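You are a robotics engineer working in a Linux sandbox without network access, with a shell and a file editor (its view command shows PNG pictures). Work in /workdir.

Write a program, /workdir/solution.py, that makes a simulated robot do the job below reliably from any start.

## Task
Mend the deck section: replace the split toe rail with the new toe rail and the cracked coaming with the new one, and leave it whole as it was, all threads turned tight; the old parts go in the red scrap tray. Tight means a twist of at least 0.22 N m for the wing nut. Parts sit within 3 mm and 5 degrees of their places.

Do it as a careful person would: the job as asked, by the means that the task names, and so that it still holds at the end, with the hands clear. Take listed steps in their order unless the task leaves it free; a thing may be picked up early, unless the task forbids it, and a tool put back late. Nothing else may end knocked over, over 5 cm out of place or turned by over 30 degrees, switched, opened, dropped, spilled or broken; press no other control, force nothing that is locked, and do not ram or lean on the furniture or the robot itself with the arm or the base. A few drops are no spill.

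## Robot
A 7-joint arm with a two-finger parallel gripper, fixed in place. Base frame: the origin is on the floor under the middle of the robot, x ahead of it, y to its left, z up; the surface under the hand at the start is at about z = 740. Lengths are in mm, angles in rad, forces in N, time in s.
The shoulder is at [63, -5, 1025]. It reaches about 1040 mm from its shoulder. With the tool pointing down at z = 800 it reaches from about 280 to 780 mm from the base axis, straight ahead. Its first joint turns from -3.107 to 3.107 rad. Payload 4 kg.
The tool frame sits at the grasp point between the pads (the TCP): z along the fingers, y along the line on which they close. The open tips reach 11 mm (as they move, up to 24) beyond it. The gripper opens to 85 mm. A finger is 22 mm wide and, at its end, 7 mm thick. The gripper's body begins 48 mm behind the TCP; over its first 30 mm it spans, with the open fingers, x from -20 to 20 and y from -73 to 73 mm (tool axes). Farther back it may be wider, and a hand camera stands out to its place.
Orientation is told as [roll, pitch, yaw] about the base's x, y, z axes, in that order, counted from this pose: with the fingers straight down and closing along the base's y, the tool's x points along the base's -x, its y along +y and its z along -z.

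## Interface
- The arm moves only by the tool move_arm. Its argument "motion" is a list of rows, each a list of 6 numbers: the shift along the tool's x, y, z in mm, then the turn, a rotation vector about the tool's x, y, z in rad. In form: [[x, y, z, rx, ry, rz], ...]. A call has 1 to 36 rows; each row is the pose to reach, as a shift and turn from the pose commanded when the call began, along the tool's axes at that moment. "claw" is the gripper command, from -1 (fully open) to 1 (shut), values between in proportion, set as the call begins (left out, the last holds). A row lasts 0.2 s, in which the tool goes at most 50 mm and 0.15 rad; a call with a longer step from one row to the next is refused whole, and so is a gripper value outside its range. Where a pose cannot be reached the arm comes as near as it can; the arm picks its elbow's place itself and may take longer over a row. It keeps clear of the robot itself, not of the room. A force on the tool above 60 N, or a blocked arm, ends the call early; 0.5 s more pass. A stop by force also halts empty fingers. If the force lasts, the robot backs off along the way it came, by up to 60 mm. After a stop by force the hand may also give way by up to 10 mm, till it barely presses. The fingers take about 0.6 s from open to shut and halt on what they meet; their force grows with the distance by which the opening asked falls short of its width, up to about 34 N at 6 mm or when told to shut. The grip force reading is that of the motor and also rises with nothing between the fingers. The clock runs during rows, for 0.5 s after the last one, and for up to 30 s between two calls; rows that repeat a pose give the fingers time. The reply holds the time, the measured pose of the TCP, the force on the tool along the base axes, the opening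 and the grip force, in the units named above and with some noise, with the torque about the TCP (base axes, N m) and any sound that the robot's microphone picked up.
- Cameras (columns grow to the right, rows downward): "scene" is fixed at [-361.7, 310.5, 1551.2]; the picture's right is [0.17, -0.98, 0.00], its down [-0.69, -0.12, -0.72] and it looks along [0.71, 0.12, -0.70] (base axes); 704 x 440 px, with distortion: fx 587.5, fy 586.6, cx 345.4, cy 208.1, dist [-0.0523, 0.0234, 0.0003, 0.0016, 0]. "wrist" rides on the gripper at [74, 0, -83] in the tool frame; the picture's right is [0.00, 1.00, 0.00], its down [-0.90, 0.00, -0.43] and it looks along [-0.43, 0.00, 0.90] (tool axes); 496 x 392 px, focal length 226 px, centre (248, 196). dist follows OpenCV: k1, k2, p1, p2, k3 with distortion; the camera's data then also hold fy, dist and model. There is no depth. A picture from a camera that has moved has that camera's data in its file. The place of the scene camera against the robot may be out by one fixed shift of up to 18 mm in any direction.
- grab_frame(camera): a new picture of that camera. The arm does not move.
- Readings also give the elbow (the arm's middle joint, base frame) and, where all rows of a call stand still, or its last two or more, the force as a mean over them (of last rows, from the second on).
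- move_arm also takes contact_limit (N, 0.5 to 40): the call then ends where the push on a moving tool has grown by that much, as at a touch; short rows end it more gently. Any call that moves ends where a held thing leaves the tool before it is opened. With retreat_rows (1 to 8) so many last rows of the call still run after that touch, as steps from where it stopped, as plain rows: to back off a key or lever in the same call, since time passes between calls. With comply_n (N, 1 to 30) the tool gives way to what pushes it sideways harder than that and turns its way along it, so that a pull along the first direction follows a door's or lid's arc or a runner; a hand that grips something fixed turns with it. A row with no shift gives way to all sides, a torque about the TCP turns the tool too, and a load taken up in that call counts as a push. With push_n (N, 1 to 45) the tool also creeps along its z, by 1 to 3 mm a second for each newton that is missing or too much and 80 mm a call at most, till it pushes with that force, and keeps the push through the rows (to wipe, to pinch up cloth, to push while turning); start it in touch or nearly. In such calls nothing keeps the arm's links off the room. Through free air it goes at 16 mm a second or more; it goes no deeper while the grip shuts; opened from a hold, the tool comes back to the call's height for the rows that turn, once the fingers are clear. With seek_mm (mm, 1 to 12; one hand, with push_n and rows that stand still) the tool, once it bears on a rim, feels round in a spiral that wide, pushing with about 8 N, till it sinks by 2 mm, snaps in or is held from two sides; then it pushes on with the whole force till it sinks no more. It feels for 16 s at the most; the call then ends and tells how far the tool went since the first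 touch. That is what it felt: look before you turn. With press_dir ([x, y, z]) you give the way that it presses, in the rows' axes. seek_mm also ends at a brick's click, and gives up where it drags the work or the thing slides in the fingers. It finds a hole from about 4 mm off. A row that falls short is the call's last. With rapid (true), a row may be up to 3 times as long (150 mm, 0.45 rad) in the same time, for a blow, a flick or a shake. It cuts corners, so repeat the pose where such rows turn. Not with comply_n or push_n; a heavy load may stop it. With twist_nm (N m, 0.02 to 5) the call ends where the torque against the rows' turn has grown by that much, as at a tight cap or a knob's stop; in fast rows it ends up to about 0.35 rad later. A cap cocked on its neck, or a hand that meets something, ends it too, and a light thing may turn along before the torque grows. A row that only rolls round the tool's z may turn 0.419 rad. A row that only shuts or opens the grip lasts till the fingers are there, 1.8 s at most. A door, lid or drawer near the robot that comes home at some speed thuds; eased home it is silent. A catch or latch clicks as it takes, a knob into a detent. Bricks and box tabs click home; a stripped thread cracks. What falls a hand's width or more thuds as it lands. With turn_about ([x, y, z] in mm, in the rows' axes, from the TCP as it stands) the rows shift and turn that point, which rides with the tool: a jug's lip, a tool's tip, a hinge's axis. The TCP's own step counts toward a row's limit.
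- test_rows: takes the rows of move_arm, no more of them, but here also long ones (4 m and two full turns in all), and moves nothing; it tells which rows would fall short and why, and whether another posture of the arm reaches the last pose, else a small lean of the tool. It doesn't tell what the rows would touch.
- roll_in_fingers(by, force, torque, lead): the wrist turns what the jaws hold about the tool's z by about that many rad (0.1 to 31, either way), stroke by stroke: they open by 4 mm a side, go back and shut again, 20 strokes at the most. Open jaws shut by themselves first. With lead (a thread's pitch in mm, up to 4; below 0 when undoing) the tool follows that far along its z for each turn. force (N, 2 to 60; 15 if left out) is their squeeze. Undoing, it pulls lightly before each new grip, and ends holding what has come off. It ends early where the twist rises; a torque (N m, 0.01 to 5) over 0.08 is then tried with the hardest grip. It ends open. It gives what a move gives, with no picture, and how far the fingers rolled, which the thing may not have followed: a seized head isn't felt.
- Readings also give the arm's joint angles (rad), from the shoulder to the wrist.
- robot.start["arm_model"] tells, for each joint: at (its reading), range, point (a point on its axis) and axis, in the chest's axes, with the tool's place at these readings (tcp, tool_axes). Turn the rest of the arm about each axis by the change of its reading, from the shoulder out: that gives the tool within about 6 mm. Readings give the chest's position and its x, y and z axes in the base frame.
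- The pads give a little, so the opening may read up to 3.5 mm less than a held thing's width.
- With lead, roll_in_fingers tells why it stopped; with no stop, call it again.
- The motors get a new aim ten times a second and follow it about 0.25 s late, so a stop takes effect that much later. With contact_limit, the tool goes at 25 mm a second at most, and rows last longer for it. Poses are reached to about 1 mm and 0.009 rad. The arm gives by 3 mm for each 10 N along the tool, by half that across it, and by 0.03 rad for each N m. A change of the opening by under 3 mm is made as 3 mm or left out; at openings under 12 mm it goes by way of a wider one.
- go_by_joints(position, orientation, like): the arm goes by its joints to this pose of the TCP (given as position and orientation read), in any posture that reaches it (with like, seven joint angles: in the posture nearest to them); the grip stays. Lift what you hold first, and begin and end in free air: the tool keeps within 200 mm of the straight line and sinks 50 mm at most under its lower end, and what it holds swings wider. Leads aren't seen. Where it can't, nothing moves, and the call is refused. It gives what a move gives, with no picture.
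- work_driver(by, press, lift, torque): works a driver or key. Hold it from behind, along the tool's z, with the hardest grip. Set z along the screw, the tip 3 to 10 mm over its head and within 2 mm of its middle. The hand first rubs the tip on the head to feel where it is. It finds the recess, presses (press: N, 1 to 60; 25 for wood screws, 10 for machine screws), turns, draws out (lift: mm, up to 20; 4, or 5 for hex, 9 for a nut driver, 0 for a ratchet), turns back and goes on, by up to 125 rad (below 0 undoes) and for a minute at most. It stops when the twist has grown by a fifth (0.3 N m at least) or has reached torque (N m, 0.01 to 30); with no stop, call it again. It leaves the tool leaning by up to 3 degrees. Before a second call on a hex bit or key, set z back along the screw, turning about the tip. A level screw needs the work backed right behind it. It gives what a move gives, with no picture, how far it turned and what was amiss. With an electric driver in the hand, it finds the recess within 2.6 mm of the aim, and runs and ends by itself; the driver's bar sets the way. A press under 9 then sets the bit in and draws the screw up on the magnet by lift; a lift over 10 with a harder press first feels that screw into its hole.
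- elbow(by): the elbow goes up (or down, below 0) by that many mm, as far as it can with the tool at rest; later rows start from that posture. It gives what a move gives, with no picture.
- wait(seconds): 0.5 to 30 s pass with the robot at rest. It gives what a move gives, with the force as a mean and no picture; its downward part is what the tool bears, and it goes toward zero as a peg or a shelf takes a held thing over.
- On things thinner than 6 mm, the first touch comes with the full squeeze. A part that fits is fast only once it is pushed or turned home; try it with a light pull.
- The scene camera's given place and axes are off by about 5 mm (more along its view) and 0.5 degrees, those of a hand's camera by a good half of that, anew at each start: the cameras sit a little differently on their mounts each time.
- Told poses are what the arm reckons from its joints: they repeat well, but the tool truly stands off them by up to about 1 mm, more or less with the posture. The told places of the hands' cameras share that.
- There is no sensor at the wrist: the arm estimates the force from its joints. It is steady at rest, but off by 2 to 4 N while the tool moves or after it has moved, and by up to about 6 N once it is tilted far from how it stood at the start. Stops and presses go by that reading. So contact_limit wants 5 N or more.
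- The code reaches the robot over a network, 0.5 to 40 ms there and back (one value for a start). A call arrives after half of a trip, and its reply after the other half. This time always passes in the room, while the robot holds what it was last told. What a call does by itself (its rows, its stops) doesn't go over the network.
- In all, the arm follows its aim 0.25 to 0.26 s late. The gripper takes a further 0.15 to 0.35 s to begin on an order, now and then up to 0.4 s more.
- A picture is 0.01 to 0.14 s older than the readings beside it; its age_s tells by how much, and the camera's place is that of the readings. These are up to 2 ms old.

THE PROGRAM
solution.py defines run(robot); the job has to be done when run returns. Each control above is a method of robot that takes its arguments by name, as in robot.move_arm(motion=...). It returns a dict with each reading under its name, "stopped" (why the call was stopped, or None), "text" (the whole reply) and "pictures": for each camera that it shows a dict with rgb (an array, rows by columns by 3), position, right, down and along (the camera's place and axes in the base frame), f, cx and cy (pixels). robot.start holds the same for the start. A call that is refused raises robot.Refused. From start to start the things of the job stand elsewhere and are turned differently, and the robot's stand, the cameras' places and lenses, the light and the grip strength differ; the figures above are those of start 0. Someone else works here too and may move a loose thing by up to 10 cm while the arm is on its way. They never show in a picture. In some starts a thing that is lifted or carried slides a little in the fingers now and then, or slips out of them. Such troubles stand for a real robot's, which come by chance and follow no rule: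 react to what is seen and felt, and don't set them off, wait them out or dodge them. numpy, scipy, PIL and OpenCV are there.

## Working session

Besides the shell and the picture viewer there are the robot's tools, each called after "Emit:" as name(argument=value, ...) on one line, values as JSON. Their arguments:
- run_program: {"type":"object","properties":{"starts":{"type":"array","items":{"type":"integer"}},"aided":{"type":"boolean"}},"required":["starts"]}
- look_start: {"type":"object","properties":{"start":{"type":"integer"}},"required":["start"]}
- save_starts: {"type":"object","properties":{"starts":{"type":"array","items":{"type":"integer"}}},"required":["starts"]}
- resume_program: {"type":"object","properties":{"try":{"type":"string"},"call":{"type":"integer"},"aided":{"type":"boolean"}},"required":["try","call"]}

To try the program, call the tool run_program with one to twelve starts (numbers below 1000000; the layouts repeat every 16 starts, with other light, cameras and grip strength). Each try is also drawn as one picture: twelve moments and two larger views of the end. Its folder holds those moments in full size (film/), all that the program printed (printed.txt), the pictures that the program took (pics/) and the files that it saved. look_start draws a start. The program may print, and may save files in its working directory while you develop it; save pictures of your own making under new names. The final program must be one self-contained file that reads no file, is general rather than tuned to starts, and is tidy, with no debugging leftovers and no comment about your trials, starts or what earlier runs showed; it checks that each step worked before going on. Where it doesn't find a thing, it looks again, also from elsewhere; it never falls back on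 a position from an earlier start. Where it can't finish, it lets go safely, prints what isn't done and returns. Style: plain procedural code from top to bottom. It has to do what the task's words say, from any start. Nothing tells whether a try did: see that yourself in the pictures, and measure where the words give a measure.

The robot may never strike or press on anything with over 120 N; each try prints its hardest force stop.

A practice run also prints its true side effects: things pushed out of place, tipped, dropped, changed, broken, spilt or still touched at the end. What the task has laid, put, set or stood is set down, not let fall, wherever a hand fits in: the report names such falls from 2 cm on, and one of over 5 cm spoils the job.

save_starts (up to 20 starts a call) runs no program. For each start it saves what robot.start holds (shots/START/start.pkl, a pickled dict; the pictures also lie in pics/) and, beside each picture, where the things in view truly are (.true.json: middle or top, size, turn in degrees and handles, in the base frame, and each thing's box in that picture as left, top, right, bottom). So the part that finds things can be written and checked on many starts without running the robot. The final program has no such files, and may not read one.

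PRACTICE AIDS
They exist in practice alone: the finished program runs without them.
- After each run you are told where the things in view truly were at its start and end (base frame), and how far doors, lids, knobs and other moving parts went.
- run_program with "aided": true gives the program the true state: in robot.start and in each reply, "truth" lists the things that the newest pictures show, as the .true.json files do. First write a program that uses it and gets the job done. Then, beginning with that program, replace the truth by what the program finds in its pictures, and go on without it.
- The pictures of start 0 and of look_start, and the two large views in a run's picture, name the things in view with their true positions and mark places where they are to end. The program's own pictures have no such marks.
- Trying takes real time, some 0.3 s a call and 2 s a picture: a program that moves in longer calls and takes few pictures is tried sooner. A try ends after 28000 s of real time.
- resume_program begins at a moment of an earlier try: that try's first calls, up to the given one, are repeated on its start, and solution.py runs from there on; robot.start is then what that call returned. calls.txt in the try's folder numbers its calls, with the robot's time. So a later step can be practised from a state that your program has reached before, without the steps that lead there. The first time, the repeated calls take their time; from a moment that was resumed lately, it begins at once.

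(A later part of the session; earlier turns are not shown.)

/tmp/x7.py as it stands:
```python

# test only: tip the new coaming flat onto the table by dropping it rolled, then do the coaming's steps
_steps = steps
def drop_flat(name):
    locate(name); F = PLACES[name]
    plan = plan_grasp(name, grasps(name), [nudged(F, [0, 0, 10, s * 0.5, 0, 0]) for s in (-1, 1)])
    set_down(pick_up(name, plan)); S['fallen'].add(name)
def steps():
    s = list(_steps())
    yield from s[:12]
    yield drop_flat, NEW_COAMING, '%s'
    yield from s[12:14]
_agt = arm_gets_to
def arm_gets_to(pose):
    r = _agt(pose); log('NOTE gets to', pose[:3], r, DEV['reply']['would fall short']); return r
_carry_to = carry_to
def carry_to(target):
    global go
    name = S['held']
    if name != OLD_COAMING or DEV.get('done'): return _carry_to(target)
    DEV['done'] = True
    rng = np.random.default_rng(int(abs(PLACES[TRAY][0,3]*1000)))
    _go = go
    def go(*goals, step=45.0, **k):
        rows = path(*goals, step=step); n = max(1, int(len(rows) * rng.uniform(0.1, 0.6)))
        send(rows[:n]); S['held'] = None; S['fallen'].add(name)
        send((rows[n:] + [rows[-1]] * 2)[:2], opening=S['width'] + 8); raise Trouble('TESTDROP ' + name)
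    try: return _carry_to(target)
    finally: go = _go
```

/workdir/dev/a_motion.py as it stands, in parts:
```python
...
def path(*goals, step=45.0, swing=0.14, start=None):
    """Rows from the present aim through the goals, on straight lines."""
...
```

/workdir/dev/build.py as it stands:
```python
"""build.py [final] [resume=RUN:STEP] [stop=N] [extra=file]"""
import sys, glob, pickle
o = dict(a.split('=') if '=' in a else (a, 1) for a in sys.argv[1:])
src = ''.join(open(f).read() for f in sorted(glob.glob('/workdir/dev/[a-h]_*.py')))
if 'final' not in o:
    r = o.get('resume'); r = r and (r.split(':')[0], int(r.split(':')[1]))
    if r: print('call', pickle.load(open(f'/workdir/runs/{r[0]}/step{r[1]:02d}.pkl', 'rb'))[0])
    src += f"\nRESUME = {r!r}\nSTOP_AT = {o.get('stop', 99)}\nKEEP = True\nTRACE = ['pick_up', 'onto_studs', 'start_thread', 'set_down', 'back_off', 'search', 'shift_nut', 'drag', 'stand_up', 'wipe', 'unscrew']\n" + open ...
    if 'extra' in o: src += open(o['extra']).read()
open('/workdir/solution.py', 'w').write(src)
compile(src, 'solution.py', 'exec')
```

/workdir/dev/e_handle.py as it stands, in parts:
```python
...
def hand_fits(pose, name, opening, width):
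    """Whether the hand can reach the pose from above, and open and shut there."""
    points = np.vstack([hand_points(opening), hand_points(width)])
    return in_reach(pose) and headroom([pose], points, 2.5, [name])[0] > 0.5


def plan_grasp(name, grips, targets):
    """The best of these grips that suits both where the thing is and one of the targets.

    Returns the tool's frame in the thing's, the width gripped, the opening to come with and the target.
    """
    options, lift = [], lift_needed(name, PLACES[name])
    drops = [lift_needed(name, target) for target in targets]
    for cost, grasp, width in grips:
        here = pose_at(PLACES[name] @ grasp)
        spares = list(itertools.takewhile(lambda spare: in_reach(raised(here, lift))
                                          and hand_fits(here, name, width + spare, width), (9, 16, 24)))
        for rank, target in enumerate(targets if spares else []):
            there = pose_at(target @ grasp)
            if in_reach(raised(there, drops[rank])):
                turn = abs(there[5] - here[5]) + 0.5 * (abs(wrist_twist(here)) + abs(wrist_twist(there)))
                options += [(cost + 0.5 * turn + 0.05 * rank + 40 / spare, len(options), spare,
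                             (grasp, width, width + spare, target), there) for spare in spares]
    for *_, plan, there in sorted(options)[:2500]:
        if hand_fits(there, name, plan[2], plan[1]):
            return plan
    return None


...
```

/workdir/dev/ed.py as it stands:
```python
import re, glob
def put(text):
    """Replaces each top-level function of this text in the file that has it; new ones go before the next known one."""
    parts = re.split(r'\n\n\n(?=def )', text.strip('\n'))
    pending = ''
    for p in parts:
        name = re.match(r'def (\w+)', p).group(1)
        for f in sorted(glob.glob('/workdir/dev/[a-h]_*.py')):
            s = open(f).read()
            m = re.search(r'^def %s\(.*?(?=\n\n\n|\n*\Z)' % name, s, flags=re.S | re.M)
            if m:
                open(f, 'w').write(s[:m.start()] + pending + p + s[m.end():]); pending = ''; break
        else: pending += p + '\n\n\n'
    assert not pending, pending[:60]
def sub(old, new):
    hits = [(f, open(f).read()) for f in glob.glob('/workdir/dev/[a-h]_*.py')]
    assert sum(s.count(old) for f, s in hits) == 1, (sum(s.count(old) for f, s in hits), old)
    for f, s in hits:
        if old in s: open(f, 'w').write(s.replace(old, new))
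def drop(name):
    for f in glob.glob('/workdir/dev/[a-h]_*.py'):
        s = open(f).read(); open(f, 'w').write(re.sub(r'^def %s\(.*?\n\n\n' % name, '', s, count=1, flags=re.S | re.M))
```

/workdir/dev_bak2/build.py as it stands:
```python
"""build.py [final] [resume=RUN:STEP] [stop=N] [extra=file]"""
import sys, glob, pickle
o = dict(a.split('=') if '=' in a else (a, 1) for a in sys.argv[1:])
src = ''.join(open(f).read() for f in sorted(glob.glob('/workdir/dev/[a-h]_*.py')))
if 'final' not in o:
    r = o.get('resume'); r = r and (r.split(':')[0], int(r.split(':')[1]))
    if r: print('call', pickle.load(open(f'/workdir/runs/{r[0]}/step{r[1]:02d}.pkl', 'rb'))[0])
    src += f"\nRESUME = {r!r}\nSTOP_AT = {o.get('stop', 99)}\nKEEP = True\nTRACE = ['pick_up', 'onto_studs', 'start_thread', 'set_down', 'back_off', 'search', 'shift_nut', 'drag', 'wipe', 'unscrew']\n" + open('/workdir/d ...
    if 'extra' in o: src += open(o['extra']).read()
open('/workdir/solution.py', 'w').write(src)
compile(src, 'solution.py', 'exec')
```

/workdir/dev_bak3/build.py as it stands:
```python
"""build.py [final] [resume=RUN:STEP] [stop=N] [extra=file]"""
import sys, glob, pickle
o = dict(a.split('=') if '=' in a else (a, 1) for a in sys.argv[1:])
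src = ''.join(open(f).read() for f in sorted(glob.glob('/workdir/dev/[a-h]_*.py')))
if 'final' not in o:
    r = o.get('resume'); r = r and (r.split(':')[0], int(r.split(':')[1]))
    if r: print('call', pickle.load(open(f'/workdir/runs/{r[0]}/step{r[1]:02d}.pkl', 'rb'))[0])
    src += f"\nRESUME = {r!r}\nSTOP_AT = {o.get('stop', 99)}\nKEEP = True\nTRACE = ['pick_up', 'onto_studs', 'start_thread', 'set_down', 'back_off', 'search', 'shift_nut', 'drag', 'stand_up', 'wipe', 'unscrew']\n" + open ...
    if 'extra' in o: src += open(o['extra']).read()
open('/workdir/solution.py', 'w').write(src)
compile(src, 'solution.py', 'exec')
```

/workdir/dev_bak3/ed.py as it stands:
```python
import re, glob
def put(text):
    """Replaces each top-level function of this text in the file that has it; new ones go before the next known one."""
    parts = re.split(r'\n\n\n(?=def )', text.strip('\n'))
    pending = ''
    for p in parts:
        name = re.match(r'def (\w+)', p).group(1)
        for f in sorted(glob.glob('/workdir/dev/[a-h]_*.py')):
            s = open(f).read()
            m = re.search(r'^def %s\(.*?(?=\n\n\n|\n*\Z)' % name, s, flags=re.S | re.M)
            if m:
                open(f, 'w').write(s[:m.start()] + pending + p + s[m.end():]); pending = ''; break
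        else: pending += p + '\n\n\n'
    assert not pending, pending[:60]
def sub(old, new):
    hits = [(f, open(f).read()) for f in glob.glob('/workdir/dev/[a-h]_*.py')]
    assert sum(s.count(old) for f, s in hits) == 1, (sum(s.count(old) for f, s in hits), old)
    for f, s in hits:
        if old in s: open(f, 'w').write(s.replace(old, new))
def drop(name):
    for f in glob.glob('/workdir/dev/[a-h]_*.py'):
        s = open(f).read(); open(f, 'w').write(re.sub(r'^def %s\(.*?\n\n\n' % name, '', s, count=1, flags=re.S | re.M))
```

View /tmp/m.png

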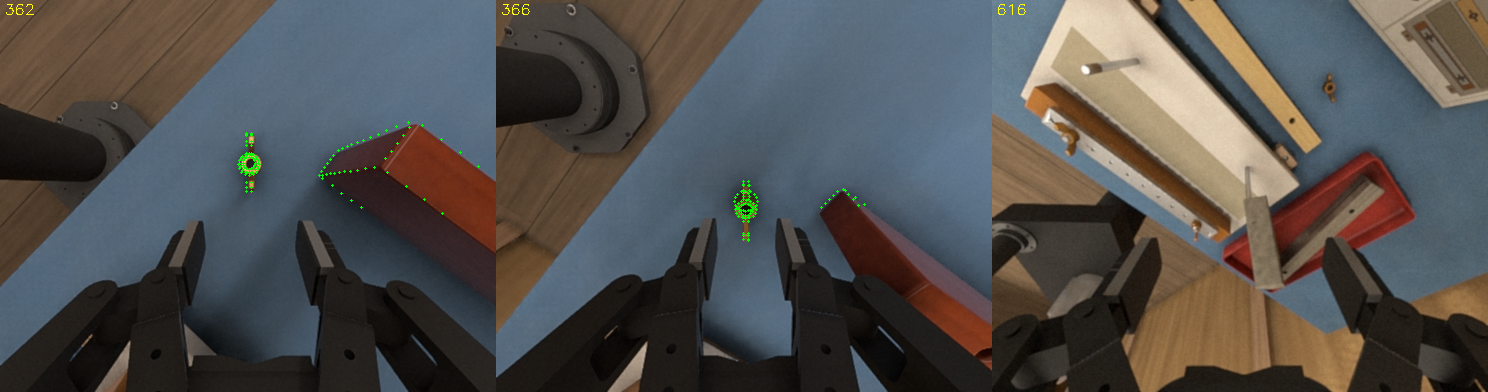

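```bash
cd /workdir && python - <<'E'
import sys; sys.path.insert(0,'dev')
from ed import *
sub("and hand_fits(here, name, width + spare, width), (9, 16, 24)))","and hand_fits(here, name, width + 1.6 * spare - 5, width), (9, 16, 24)))")
E
python dev/build.py extra=/tmp/x7.py resume=041_start56:13
```

```text
call 686
```

```bash
cd /workdir && ls dev && wc -l dev/[a-h]_*.py && cat /tmp/x7.py && head -c 600 solution.py
```

```text
a_motion.py
b_world.py
build.py
c_vision.py
colstat.py
crop.py
d_find.py
e_handle.py
ed.py
exp.py
exp_common.py
f_job.py
harness.py
lg.py
lib0.py
log.py
mont.py
off.py
t_bias.py
t_nut.py
t_vis.py
top2.py
topmap.py
  234 dev/a_motion.py
  133 dev/b_world.py
  461 dev/c_vision.py
  270 dev/d_find.py
  622 dev/e_handle.py
  171 dev/f_job.py
 1891 total

# test only: tip the new coaming flat onto the table by dropping it rolled, then do the coaming's steps
_steps = steps
def drop_flat(name):
    locate(name); F = PLACES[name]
    plan = plan_grasp(name, grasps(name), [nudged(F, [0, 0, 10, s * 0.5, 0, 0]) for s in (-1, 1)])
    set_down(pick_up(name, plan)); S['fallen'].add(name)
def steps():
    s = list(_steps())
    yield from s[:12]
    yield drop_flat, NEW_COAMING, '%s'
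    yield from s[12:14]
_agt = arm_gets_to
def arm_gets_to(pose):
    r = _agt(pose); log('NOTE gets to', pose[:3], r, DEV['reply']['would fall short']); return r
_carry_to = carry_to
def carry_to(target):
    global go
    name = S['held']
    if name != OLD_COAMING or DEV.get('done'): return _carry_to(target)
    DEV['done'] = True
    rng = np.random.default_rng(int(abs(PLACES[TRAY][0,3]*1000)))
    _go = go
    def go(*goals, step=45.0, **k):
        rows = path(*goals, step=step); n = max(1, int(len(rows) * rng.uniform(0.1, 0.6)))
        send(rows[:n]); S['held'] = None; S['fallen'].add(name)
        send((rows[n:] + [rows[-1]] * 2)[:2], opening=S['width'] + 8); raise Trouble('TESTDROP ' + name)
    try: return _carry_to(target)
    finally: go = _go
"""Mend the deck section: change the toe rail and the coaming, and bolt it all down again.

Lengths are in mm and angles in rad. A hand pose is [x, y, z, roll, lean, yaw]; a positive lean
raises the wrist camera. The deck's frame has x along the rails and y from toe rail to coaming.
"""
import functools
import itertools

import cv2
import numpy as np
from scipy.ndimage import maximum_filter1d
from scipy.spatial.transform import Rotation

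PI = np.pi
UP = np.array([0.0, 0.0, 1.0])
TOOL_DOWN = np.diag([-1.0, 1.0, -1.0])
SHOULDER = np.array([60.0, 0.0, 1025.0])
UPPER_ARM, FOREARM = 421.0, 314.0
AR
```

Emit:
resume_program(try="041_start56", call=686, aided=true)

```text
start 56: the program ran to its end; ended at 1222 s after 14 calls; force stops 0; side effects: none; picture: runs/042_start56/film.png
truly, at the start (base frame, mm): new toe rail middle [325.0, 671.0, 759.0], turned 38.0 degrees; sheet track middle [366.0, 366.0, 825.0], turned -45.0 degrees; new coaming middle [218.0, 755.0, 782.0], turned 23.0 degrees; coaming cap middle [443.0, 443.0, 872.0], turned -45.0 degrees; wing nut middle [295.0, 436.0, 840.0], turned -45.0 degrees; wing nut middle [436.0, 295.0, 840.0], turned -45.0 degrees; wing nut middle [373.0, 514.0, 888.0], turned -45.0 degrees; wing nut middle [514.0, 373.0, 888.0], turned -45.0 degrees; split toe rail middle [366.0, 366.0, 801.0], turned -45.0 degrees; cracked coaming middle [443.0, 443.0, 824.0], turned -45.0 degrees; red scrap tray top [654.0, 209.0, 744.0], turned -45.0 degrees
truly, at the end (base frame, mm): new toe rail middle [365.0, 366.0, 801.0], turned -45.0 degrees; sheet track middle [366.0, 365.0, 825.0], turned -45.0 degrees; new coaming middle [227.0, 725.0, 752.0], turned 23.0 degrees; coaming cap middle [511.0, 510.0, 746.0], turned -45.0 degrees; wing nut middle [295.0, 436.0, 840.0], turned 89.0 degrees; wing nut middle [436.0, 295.0, 840.0], turned 88.0 degrees; wing nut middle [215.0, 569.0, 751.0], turned 112.0 degrees; wing nut middle [366.0, 648.0, 751.0], turned 113.0 degrees; split toe rail middle [629.0, 234.0, 763.0], turned -135.0 degrees; cracked coaming middle [687.0, 178.0, 771.0], turned -135.0 degrees; red scrap tray top [654.0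, 209.0, 744.0], turned -45.0 degrees
CRASH ^^^^^^^^^^^^^^^^^^^^^^^^^^^^^^^^^
TypeError: 'in <string>' requires string as left operand, not int
```

```bash
cd /workdir && cat dev/a_motion.py dev/b_world.py && tail -30 runs/042_start56/printed.txt
```

```text
"""Mend the deck section: change the toe rail and the coaming, and bolt it all down again.

Lengths are in mm and angles in rad. A hand pose is [x, y, z, roll, lean, yaw]; a positive lean
raises the wrist camera. The deck's frame has x along the rails and y from toe rail to coaming.
"""
import functools
import itertools

import cv2
import numpy as np
from scipy.ndimage import maximum_filter1d
from scipy.spatial.transform import Rotation

PI = np.pi
UP = np.array([0.0, 0.0, 1.0])
TOOL_DOWN = np.diag([-1.0, 1.0, -1.0])
SHOULDER = np.array([60.0, 0.0, 1025.0])
UPPER_ARM, FOREARM = 421.0, 314.0
ARM_SPAN = 728.0
WRIST_LENGTH = 310.0
CAMERA_IN_TOOL = np.array([75.0, 0.0, -85.0])
FULL_OPENING = 85.0
TABLE = 740.0
# What is known as the job goes on: the state of the robot, and each thing's frame and size as it lies.
S, PLACES, SIZES = {}, {}, {}


class Trouble(Exception):
    """A step went wrong; the text says what."""


# ---------------------------------------------------------------- geometry

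def spin(vector):
    return cv2.Rodrigues(np.array(vector, float))[0]


def turned(yaw):
    return spin([0, 0, yaw])


def frame(place, axes=np.eye(3)):
    return np.vstack([np.c_[axes, place], [0, 0, 0, 1]])


def moved(where, points):
    return np.asarray(points) @ where[:3, :3].T + where[:3, 3]


def nudged(where, change):
    """The frame shifted and turned along its own axes."""
    return where @ frame(change[:3], spin(change[3:]))


def facing(where, like):
    """The frame, or the same turned end for end, whichever points as the other does."""
    return where if where[:, 0] @ like[:, 0] > 0 else nudged(where, [0, 0, 0, 0, 0, PI])


def upright(where):
    return where[2, 2] > 0.95


def lattice(*axes):
    return np.stack(np.meshgrid(*axes, indexing='ij'), -1).reshape(-1, len(axes))


def spaced(low, high, gap):
    return np.linspace(low, high, int(np.ceil(abs(high - low) / gap)) + 1)


def axes_of(pose):
    return turned(pose[5]) @ spin([0, pose[4], 0]) @ spin([pose[3], 0, 0]) @ TOOL_DOWN


def wrap(angle, period=2 * PI):
    return (angle + period / 2) % period - period / 2


def heading(vector):
    return np.arctan2(vector[1], vector[0])


def pose_of(place, axes):
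    """The hand pose with these axes, its yaw counted so that the last joint stays in range."""
    roll, lean, yaw = Rotation.from_matrix(axes @ TOOL_DOWN).as_euler('xyz')
    outward = heading(place - SHOULDER) - PI
    return np.r_[place, roll, lean, outward + wrap(yaw - outward)]


def tool_frame(pose):
    return frame(pose[:3], axes_of(pose))


def pose_at(where):
    return pose_of(where[:3, 3], where[:3, :3])


def hand(place, yaw, lean=0.0):
    return pose_of(np.array(place, float), axes_of([0, 0, 0, 0, lean, yaw]))


def raised(pose, height):
    return pose + np.r_[0, 0, height, 0, 0, 0]


def backed(pose, distance):
    """The pose, drawn back upward in the way that leaves each finger on its side of a thing."""
    _, across, along = axes_of(pose).T
    way = UP - across[2] * across - 0.05 * along
    return pose + np.r_[distance * way / np.linalg.norm(way), 0, 0, 0]


def wrist_of(pose):
    """Where the wrist is, seen from the shoulder."""
    return pose[:3] - WRIST_LENGTH * axes_of(pose)[:, 2] - SHOULDER


def overreach(pose):
    """By about how much the pose is too far for the arm or for its wrist."""
    return max(np.linalg.norm(wrist_of(pose)) - ARM_SPAN, 300 * (wrist_joints(pose)[0] - 1.95))


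def wrist_joints(pose):
    """What the last two joints read at this pose when the elbow is up."""
    wrist = wrist_of(pose)
    span = np.linalg.norm(wrist)
    bend = np.arccos(np.clip((span ** 2 + FOREARM ** 2 - UPPER_ARM ** 2) / (2 * span * FOREARM), -1, 1))
    slope, azimuth = np.arcsin(wrist[2] / span) - bend, heading(wrist)
    forearm = np.array([np.cos(slope) * np.cos(azimuth), np.cos(slope) * np.sin(azimuth), np.sin(slope)])
    forearm, plain = forearm @ axes_of(pose), pose[5] - azimuth + PI
    off = wrap(heading(forearm) - plain)
    return np.arccos(forearm[2]) * np.sign(np.cos(off)), plain + off


def wrist_twist(pose):
    return wrist_joints(pose)[1]


def cramped(pose):
    """Whether the pose is too near the robot, or asks for a wrist that is all but straight."""
    wrist = wrist_of(pose)
    return (np.linalg.norm(pose[:2]) < 290 or np.linalg.norm(wrist) < 265 or np.linalg.norm(wrist[:2]) < 170
            or wrist_joints(pose)[0] < 0.35)


def in_reach(pose):
    return overreach(pose) <= 0 and not cramped(pose) and abs(wrist_twist(pose)) < 2.7


def drawn_in(pose):
    """The pose, moved toward the robot or away from it as far as the arm's reach asks."""
    pose = np.array(pose, float)
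    inward = np.r_[SHOULDER[:2] - pose[:2], 0, 0, 0, 0]
    inward *= 3 / np.linalg.norm(inward)
    while overreach(pose) > 0 and not cramped(pose):
        pose += inward
    while cramped(pose) and overreach(pose) < -4:
        pose -= inward
    return pose


# ---------------------------------------------------------------- moving the arm

def take_readings(reply):
    """Keeps the measured pose, its yaw counted on from the pose last aimed at."""
    now = np.r_[reply['position'], reply['orientation']].astype(float)
    now[5] = S['aim'][5] + wrap(now[5] - S['aim'][5])
    S.update(now=now, width=reply['gripper_width'], stopped=reply['stopped'] or '',
             joints=reply['joint angles'])
    held = S['held']
    if held:
        PLACES[held] = tool_frame(now) @ np.linalg.inv(S['grasp'])
        if 'left the tool' in S['stopped'] or S['width'] < 2:
            S.update(held=None, aim=now.copy())
            S['fallen'].add(held)
            raise Trouble('the %s slipped out of the fingers' % held)


def rows_for(poses):
    """The poses as shifts and turns from the present aim, along the tool's axes."""
    start, axes, rows = S['aim'], axes_of(S['aim']), []
    for pose in poses:
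        turn = Rotation.from_matrix(axes.T @ axes_of(pose)).as_rotvec()
        if rows and np.linalg.norm(turn - rows[-1][3:]) > PI:
            turn *= 1 - 2 * PI / np.linalg.norm(turn)
        rows.append([float(x) for x in np.r_[axes.T @ (pose[:3] - start[:3]), turn]])
    return rows


def send(poses, opening=None, **options):
    """Runs through the poses, one to a row, and keeps track of the pose that the arm aims at."""
    S['in view'] = None
    if opening is not None:
        options['claw'] = float(np.clip(1 - 2 * opening / FULL_OPENING, -1, 1))
    poses = [np.array(pose, float) for pose in poses]
    while poses:
        start = S['aim']
        count = 1 + max(i for i in range(min(36, len(poses)))
                        if i == 0 or all(abs(p[5] - start[5]) < PI + 0.01 for p in poses[:i + 1]))
        batch, poses = poses[:count], poses[count:]
        reply = S['robot'].move_arm(motion=rows_for(batch), **options)
        S['aim'] = (start + batch[-1]) / 2
        take_readings(reply)
        S['aim'] = batch[-1]
        if "on the row's line" in S['stopped']:
            weight = np.array([1, 1, 1, 100, 100, 100])
            line, gone = (batch[-1] - start) * weight, (S['now'] - start) * weight
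            S['aim'] = start + (batch[-1] - start) * (gone @ line) / (line @ line)
        elif S['stopped'] or 'out of reach' in reply['text']:
            S.update(aim=S['now'].copy(), stopped=S['stopped'] or 'out of reach')
        if S['stopped']:
            return False
    return True


def path(*goals, step=45.0, swing=0.14, start=None):
    """Rows from the present aim through the goals, on straight lines."""
    poses, last = [], S['aim'] if start is None else start
    for goal in goals:
        change = goal - last
        count = max(1, np.linalg.norm(change[:3]) / step, np.abs(change[3:]).sum() / swing)
        count = int(np.ceil(count - 1e-6))
        poses += [last + change * (i + 1) / count for i in range(count)]
        last = goal
    return poses


def go(*goals, step=45.0, **options):
    return send(path(*goals, step=step), **options)


def set_opening(width):
    send([S['aim']], opening=width)


# ---------------------------------------------------------------- the things, as boxes

DECK, TRAY = 'deck', 'scrap tray'
OLD_RAIL, NEW_RAIL, TRACK = 'split toe rail', 'new toe rail', 'sheet track'
OLD_COAMING, NEW_COAMING, CAP = 'cracked coaming', 'new coaming', 'coaming cap'
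NUTS = ['wing nut %d' % number for number in (1, 2, 3, 4)]
BARS = [OLD_RAIL, NEW_RAIL, TRACK, OLD_COAMING, NEW_COAMING, CAP]
SHAPES = {DECK: (370, 190, 42), TRAY: (175, 355, 35), TRACK: (270, 24, 10), CAP: (320, 30, 12),
          OLD_RAIL: (320, 32, 38), NEW_RAIL: (320, 32, 38),
          OLD_COAMING: (320, 24, 84), NEW_COAMING: (320, 24, 84), **dict.fromkeys(NUTS, (41, 17, 21))}
# Where the middle of each part belongs, seen from the middle of the deck.
SEATS = {OLD_RAIL: (0, -57, 40), NEW_RAIL: (0, -57, 40), TRACK: (0, -57, 64),
         OLD_COAMING: (0, 53, 63), NEW_COAMING: (0, 53, 63), CAP: (0, 53, 111),
         NUTS[0]: (100, -57, 79.5), NUTS[1]: (-100, -57, 79.5),
         NUTS[2]: (100, 53, 127.5), NUTS[3]: (-100, 53, 127.5)}
HOLE_AT = 100.0
HOLE_RADIUS = 5.0
STUD_SPARE = 14.0
THREAD = 8.0
LYING = 1.71
TRAY_FLOOR = 4.0
MAP_CELL = 4.0
MAP_CORNER = np.array([-520.0, -700.0])
MAP_SHAPE = (400, 470)


def lay(name, sideways):
    """Takes the bar to lie on its side from now on, or to stand; the z of its frame points up in both cases."""
    SIZES[name] = np.array(SHAPES[name], float)[[0, 2, 1] if sideways else [0, 1, 2]]


def on_side(name):
    return SIZES[name][1] != SHAPES[name][1]


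def lies_flat(name):
    """Whether the bar is one that, as it lies now, all but fills the open jaws."""
    return SIZES[name][1] > FULL_OPENING - 5


def seat(name):
    return PLACES[DECK] @ frame(SEATS[name])


def stud_top(name):
    """Height of the studs that this part sits on."""
    return seat(NUTS[0] if SEATS[name][1] < 0 else NUTS[2])[2, 3] - SIZES[NUTS[0]][2] / 2 + STUD_SPARE


def skin(name, gap=10.0):
    """Points on the faces of a thing's box, in its own frame."""
    half = SIZES[name] / 2
    points = lattice(*[spaced(-h, h, gap) for h in half])
    return points[(np.abs(points) > half - 0.01).any(1)]


def footprint(name, gap):
    """Points on the underside of a thing's box, in its own frame."""
    length, width, height = SIZES[name] / 2
    return lattice(spaced(-length, length, gap), spaced(-width, width, gap), [-height])


def boxes_of(name):
    """Middle and size of the boxes that make up a thing, in its own frame."""
    length, width, height = SIZES[name]
    if name == TRAY:
        return ([((0, 0, (TRAY_FLOOR - height) / 2), (length, width, TRAY_FLOOR))]
                + [((side * (length / 2 - 4), 0, 0), (6, width - 2, height)) for side in (-1, 1)]
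                + [((0, side * (width / 2 - 4), 0), (length - 2, 6, height)) for side in (-1, 1)])
    boxes = [((0, 0, 0), SIZES[name])]
    if name == DECK:
        boxes += [((x, 0, -10), (46, 232, 22)) for x in (-130, 130)]
        for x, y, z in (SEATS[nut] for nut in NUTS):
            top = z - SIZES[NUTS[0]][2] / 2 + STUD_SPARE
            boxes.append(((x, y, top / 2), (8, 8, top)))
    return boxes


def entry(starts, ways, margin=0.0, skip=()):
    """How far along each ray it first enters a known thing; infinite where it meets none."""
    nearest = np.full(np.broadcast(starts, ways).shape[:-1], np.inf)
    for name, where in PLACES.items():
        if name in skip:
            continue
        start, way = (starts - where[:3, 3]) @ where[:3, :3], ways @ where[:3, :3]
        way = np.where(np.abs(way) < 1e-9, 1e-9, way)
        for middle, size in boxes_of(name):
            centre, half = (middle - start) / way, (np.array(size) / 2 + margin) / np.abs(way)
            near, far = (centre - half).max(-1), (centre + half).min(-1)
            nearest = np.where((near < far) & (far > 0), np.minimum(nearest, near), nearest)
    return nearest


def map_points(height):
    cells = lattice(np.arange(MAP_SHAPE[0]), np.arange(MAP_SHAPE[1]))
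    return np.c_[MAP_CORNER + MAP_CELL * cells, np.full(len(cells), height)].reshape(*MAP_SHAPE, 3)


def on_map(layer, points):
    cells = np.rint((points[..., :2] - MAP_CORNER) / MAP_CELL).astype(int)
    cells = np.clip(cells, 0, np.array(MAP_SHAPE) - 1)
    return layer[cells[..., 0], cells[..., 1]]


def ground(points, margin=0.0, skip=(), clutter=True):
    """Height of what lies under each point, with all things grown sideways by the margin."""
    above = points * [1, 1, 0] + 2000 * UP
    known = 2000 - entry(above, -UP, margin, skip) - margin
    return np.maximum(known, on_map(S['clutter'], points) if clutter else TABLE)


def tip_reach(opening):
    return np.interp(opening, [0, 17, 32, 50, 85], [24.0, 24.4, 23.6, 20.7, 10.7])


@functools.lru_cache(maxsize=None)
def hand_points(opening):
    """Points on the outside of the hand and its camera, in the tool frame."""
    gap, tip = opening / 2, tip_reach(opening)
    slabs = [(-11, 11, gap, gap + 8, tip), (-11, 11, gap, gap + 20, tip - 34),
             (-14, 14, gap, gap + 32, tip - 44), (-20, 20, 0, max(gap + 32, 50), -48),
             (-20, 20, 0, 73, -65), (-40, 40, 0, 45, -78), (45, 105, 0, 25, -62), (-42, 42, 0, 45, -130)]
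    points = np.vstack([lattice(spaced(x0, x1, 12), spaced(y0, y1, 12), [z]) for x0, x1, y0, y1, z in slabs]
                       + [lattice([-46, 0, 46], [0, 23, 46], [-165, -200, -235, -270, -310])])
    return np.vstack([points, points * [1, -1, 1]])


def headroom(poses, points, margin, skip=()):
    """For each pose, how far the points that ride with the tool stay over what is under them."""
    riding = np.array([moved(tool_frame(pose), points) for pose in poses])
    return (riding[..., 2] - ground(riding, margin, skip)).min(1)
CRASH ^^^^^^^^^^^^^^^^^^^^^^^^^^^^^^^^^
TypeError: 'in <string>' requires string as left operand, not int
```

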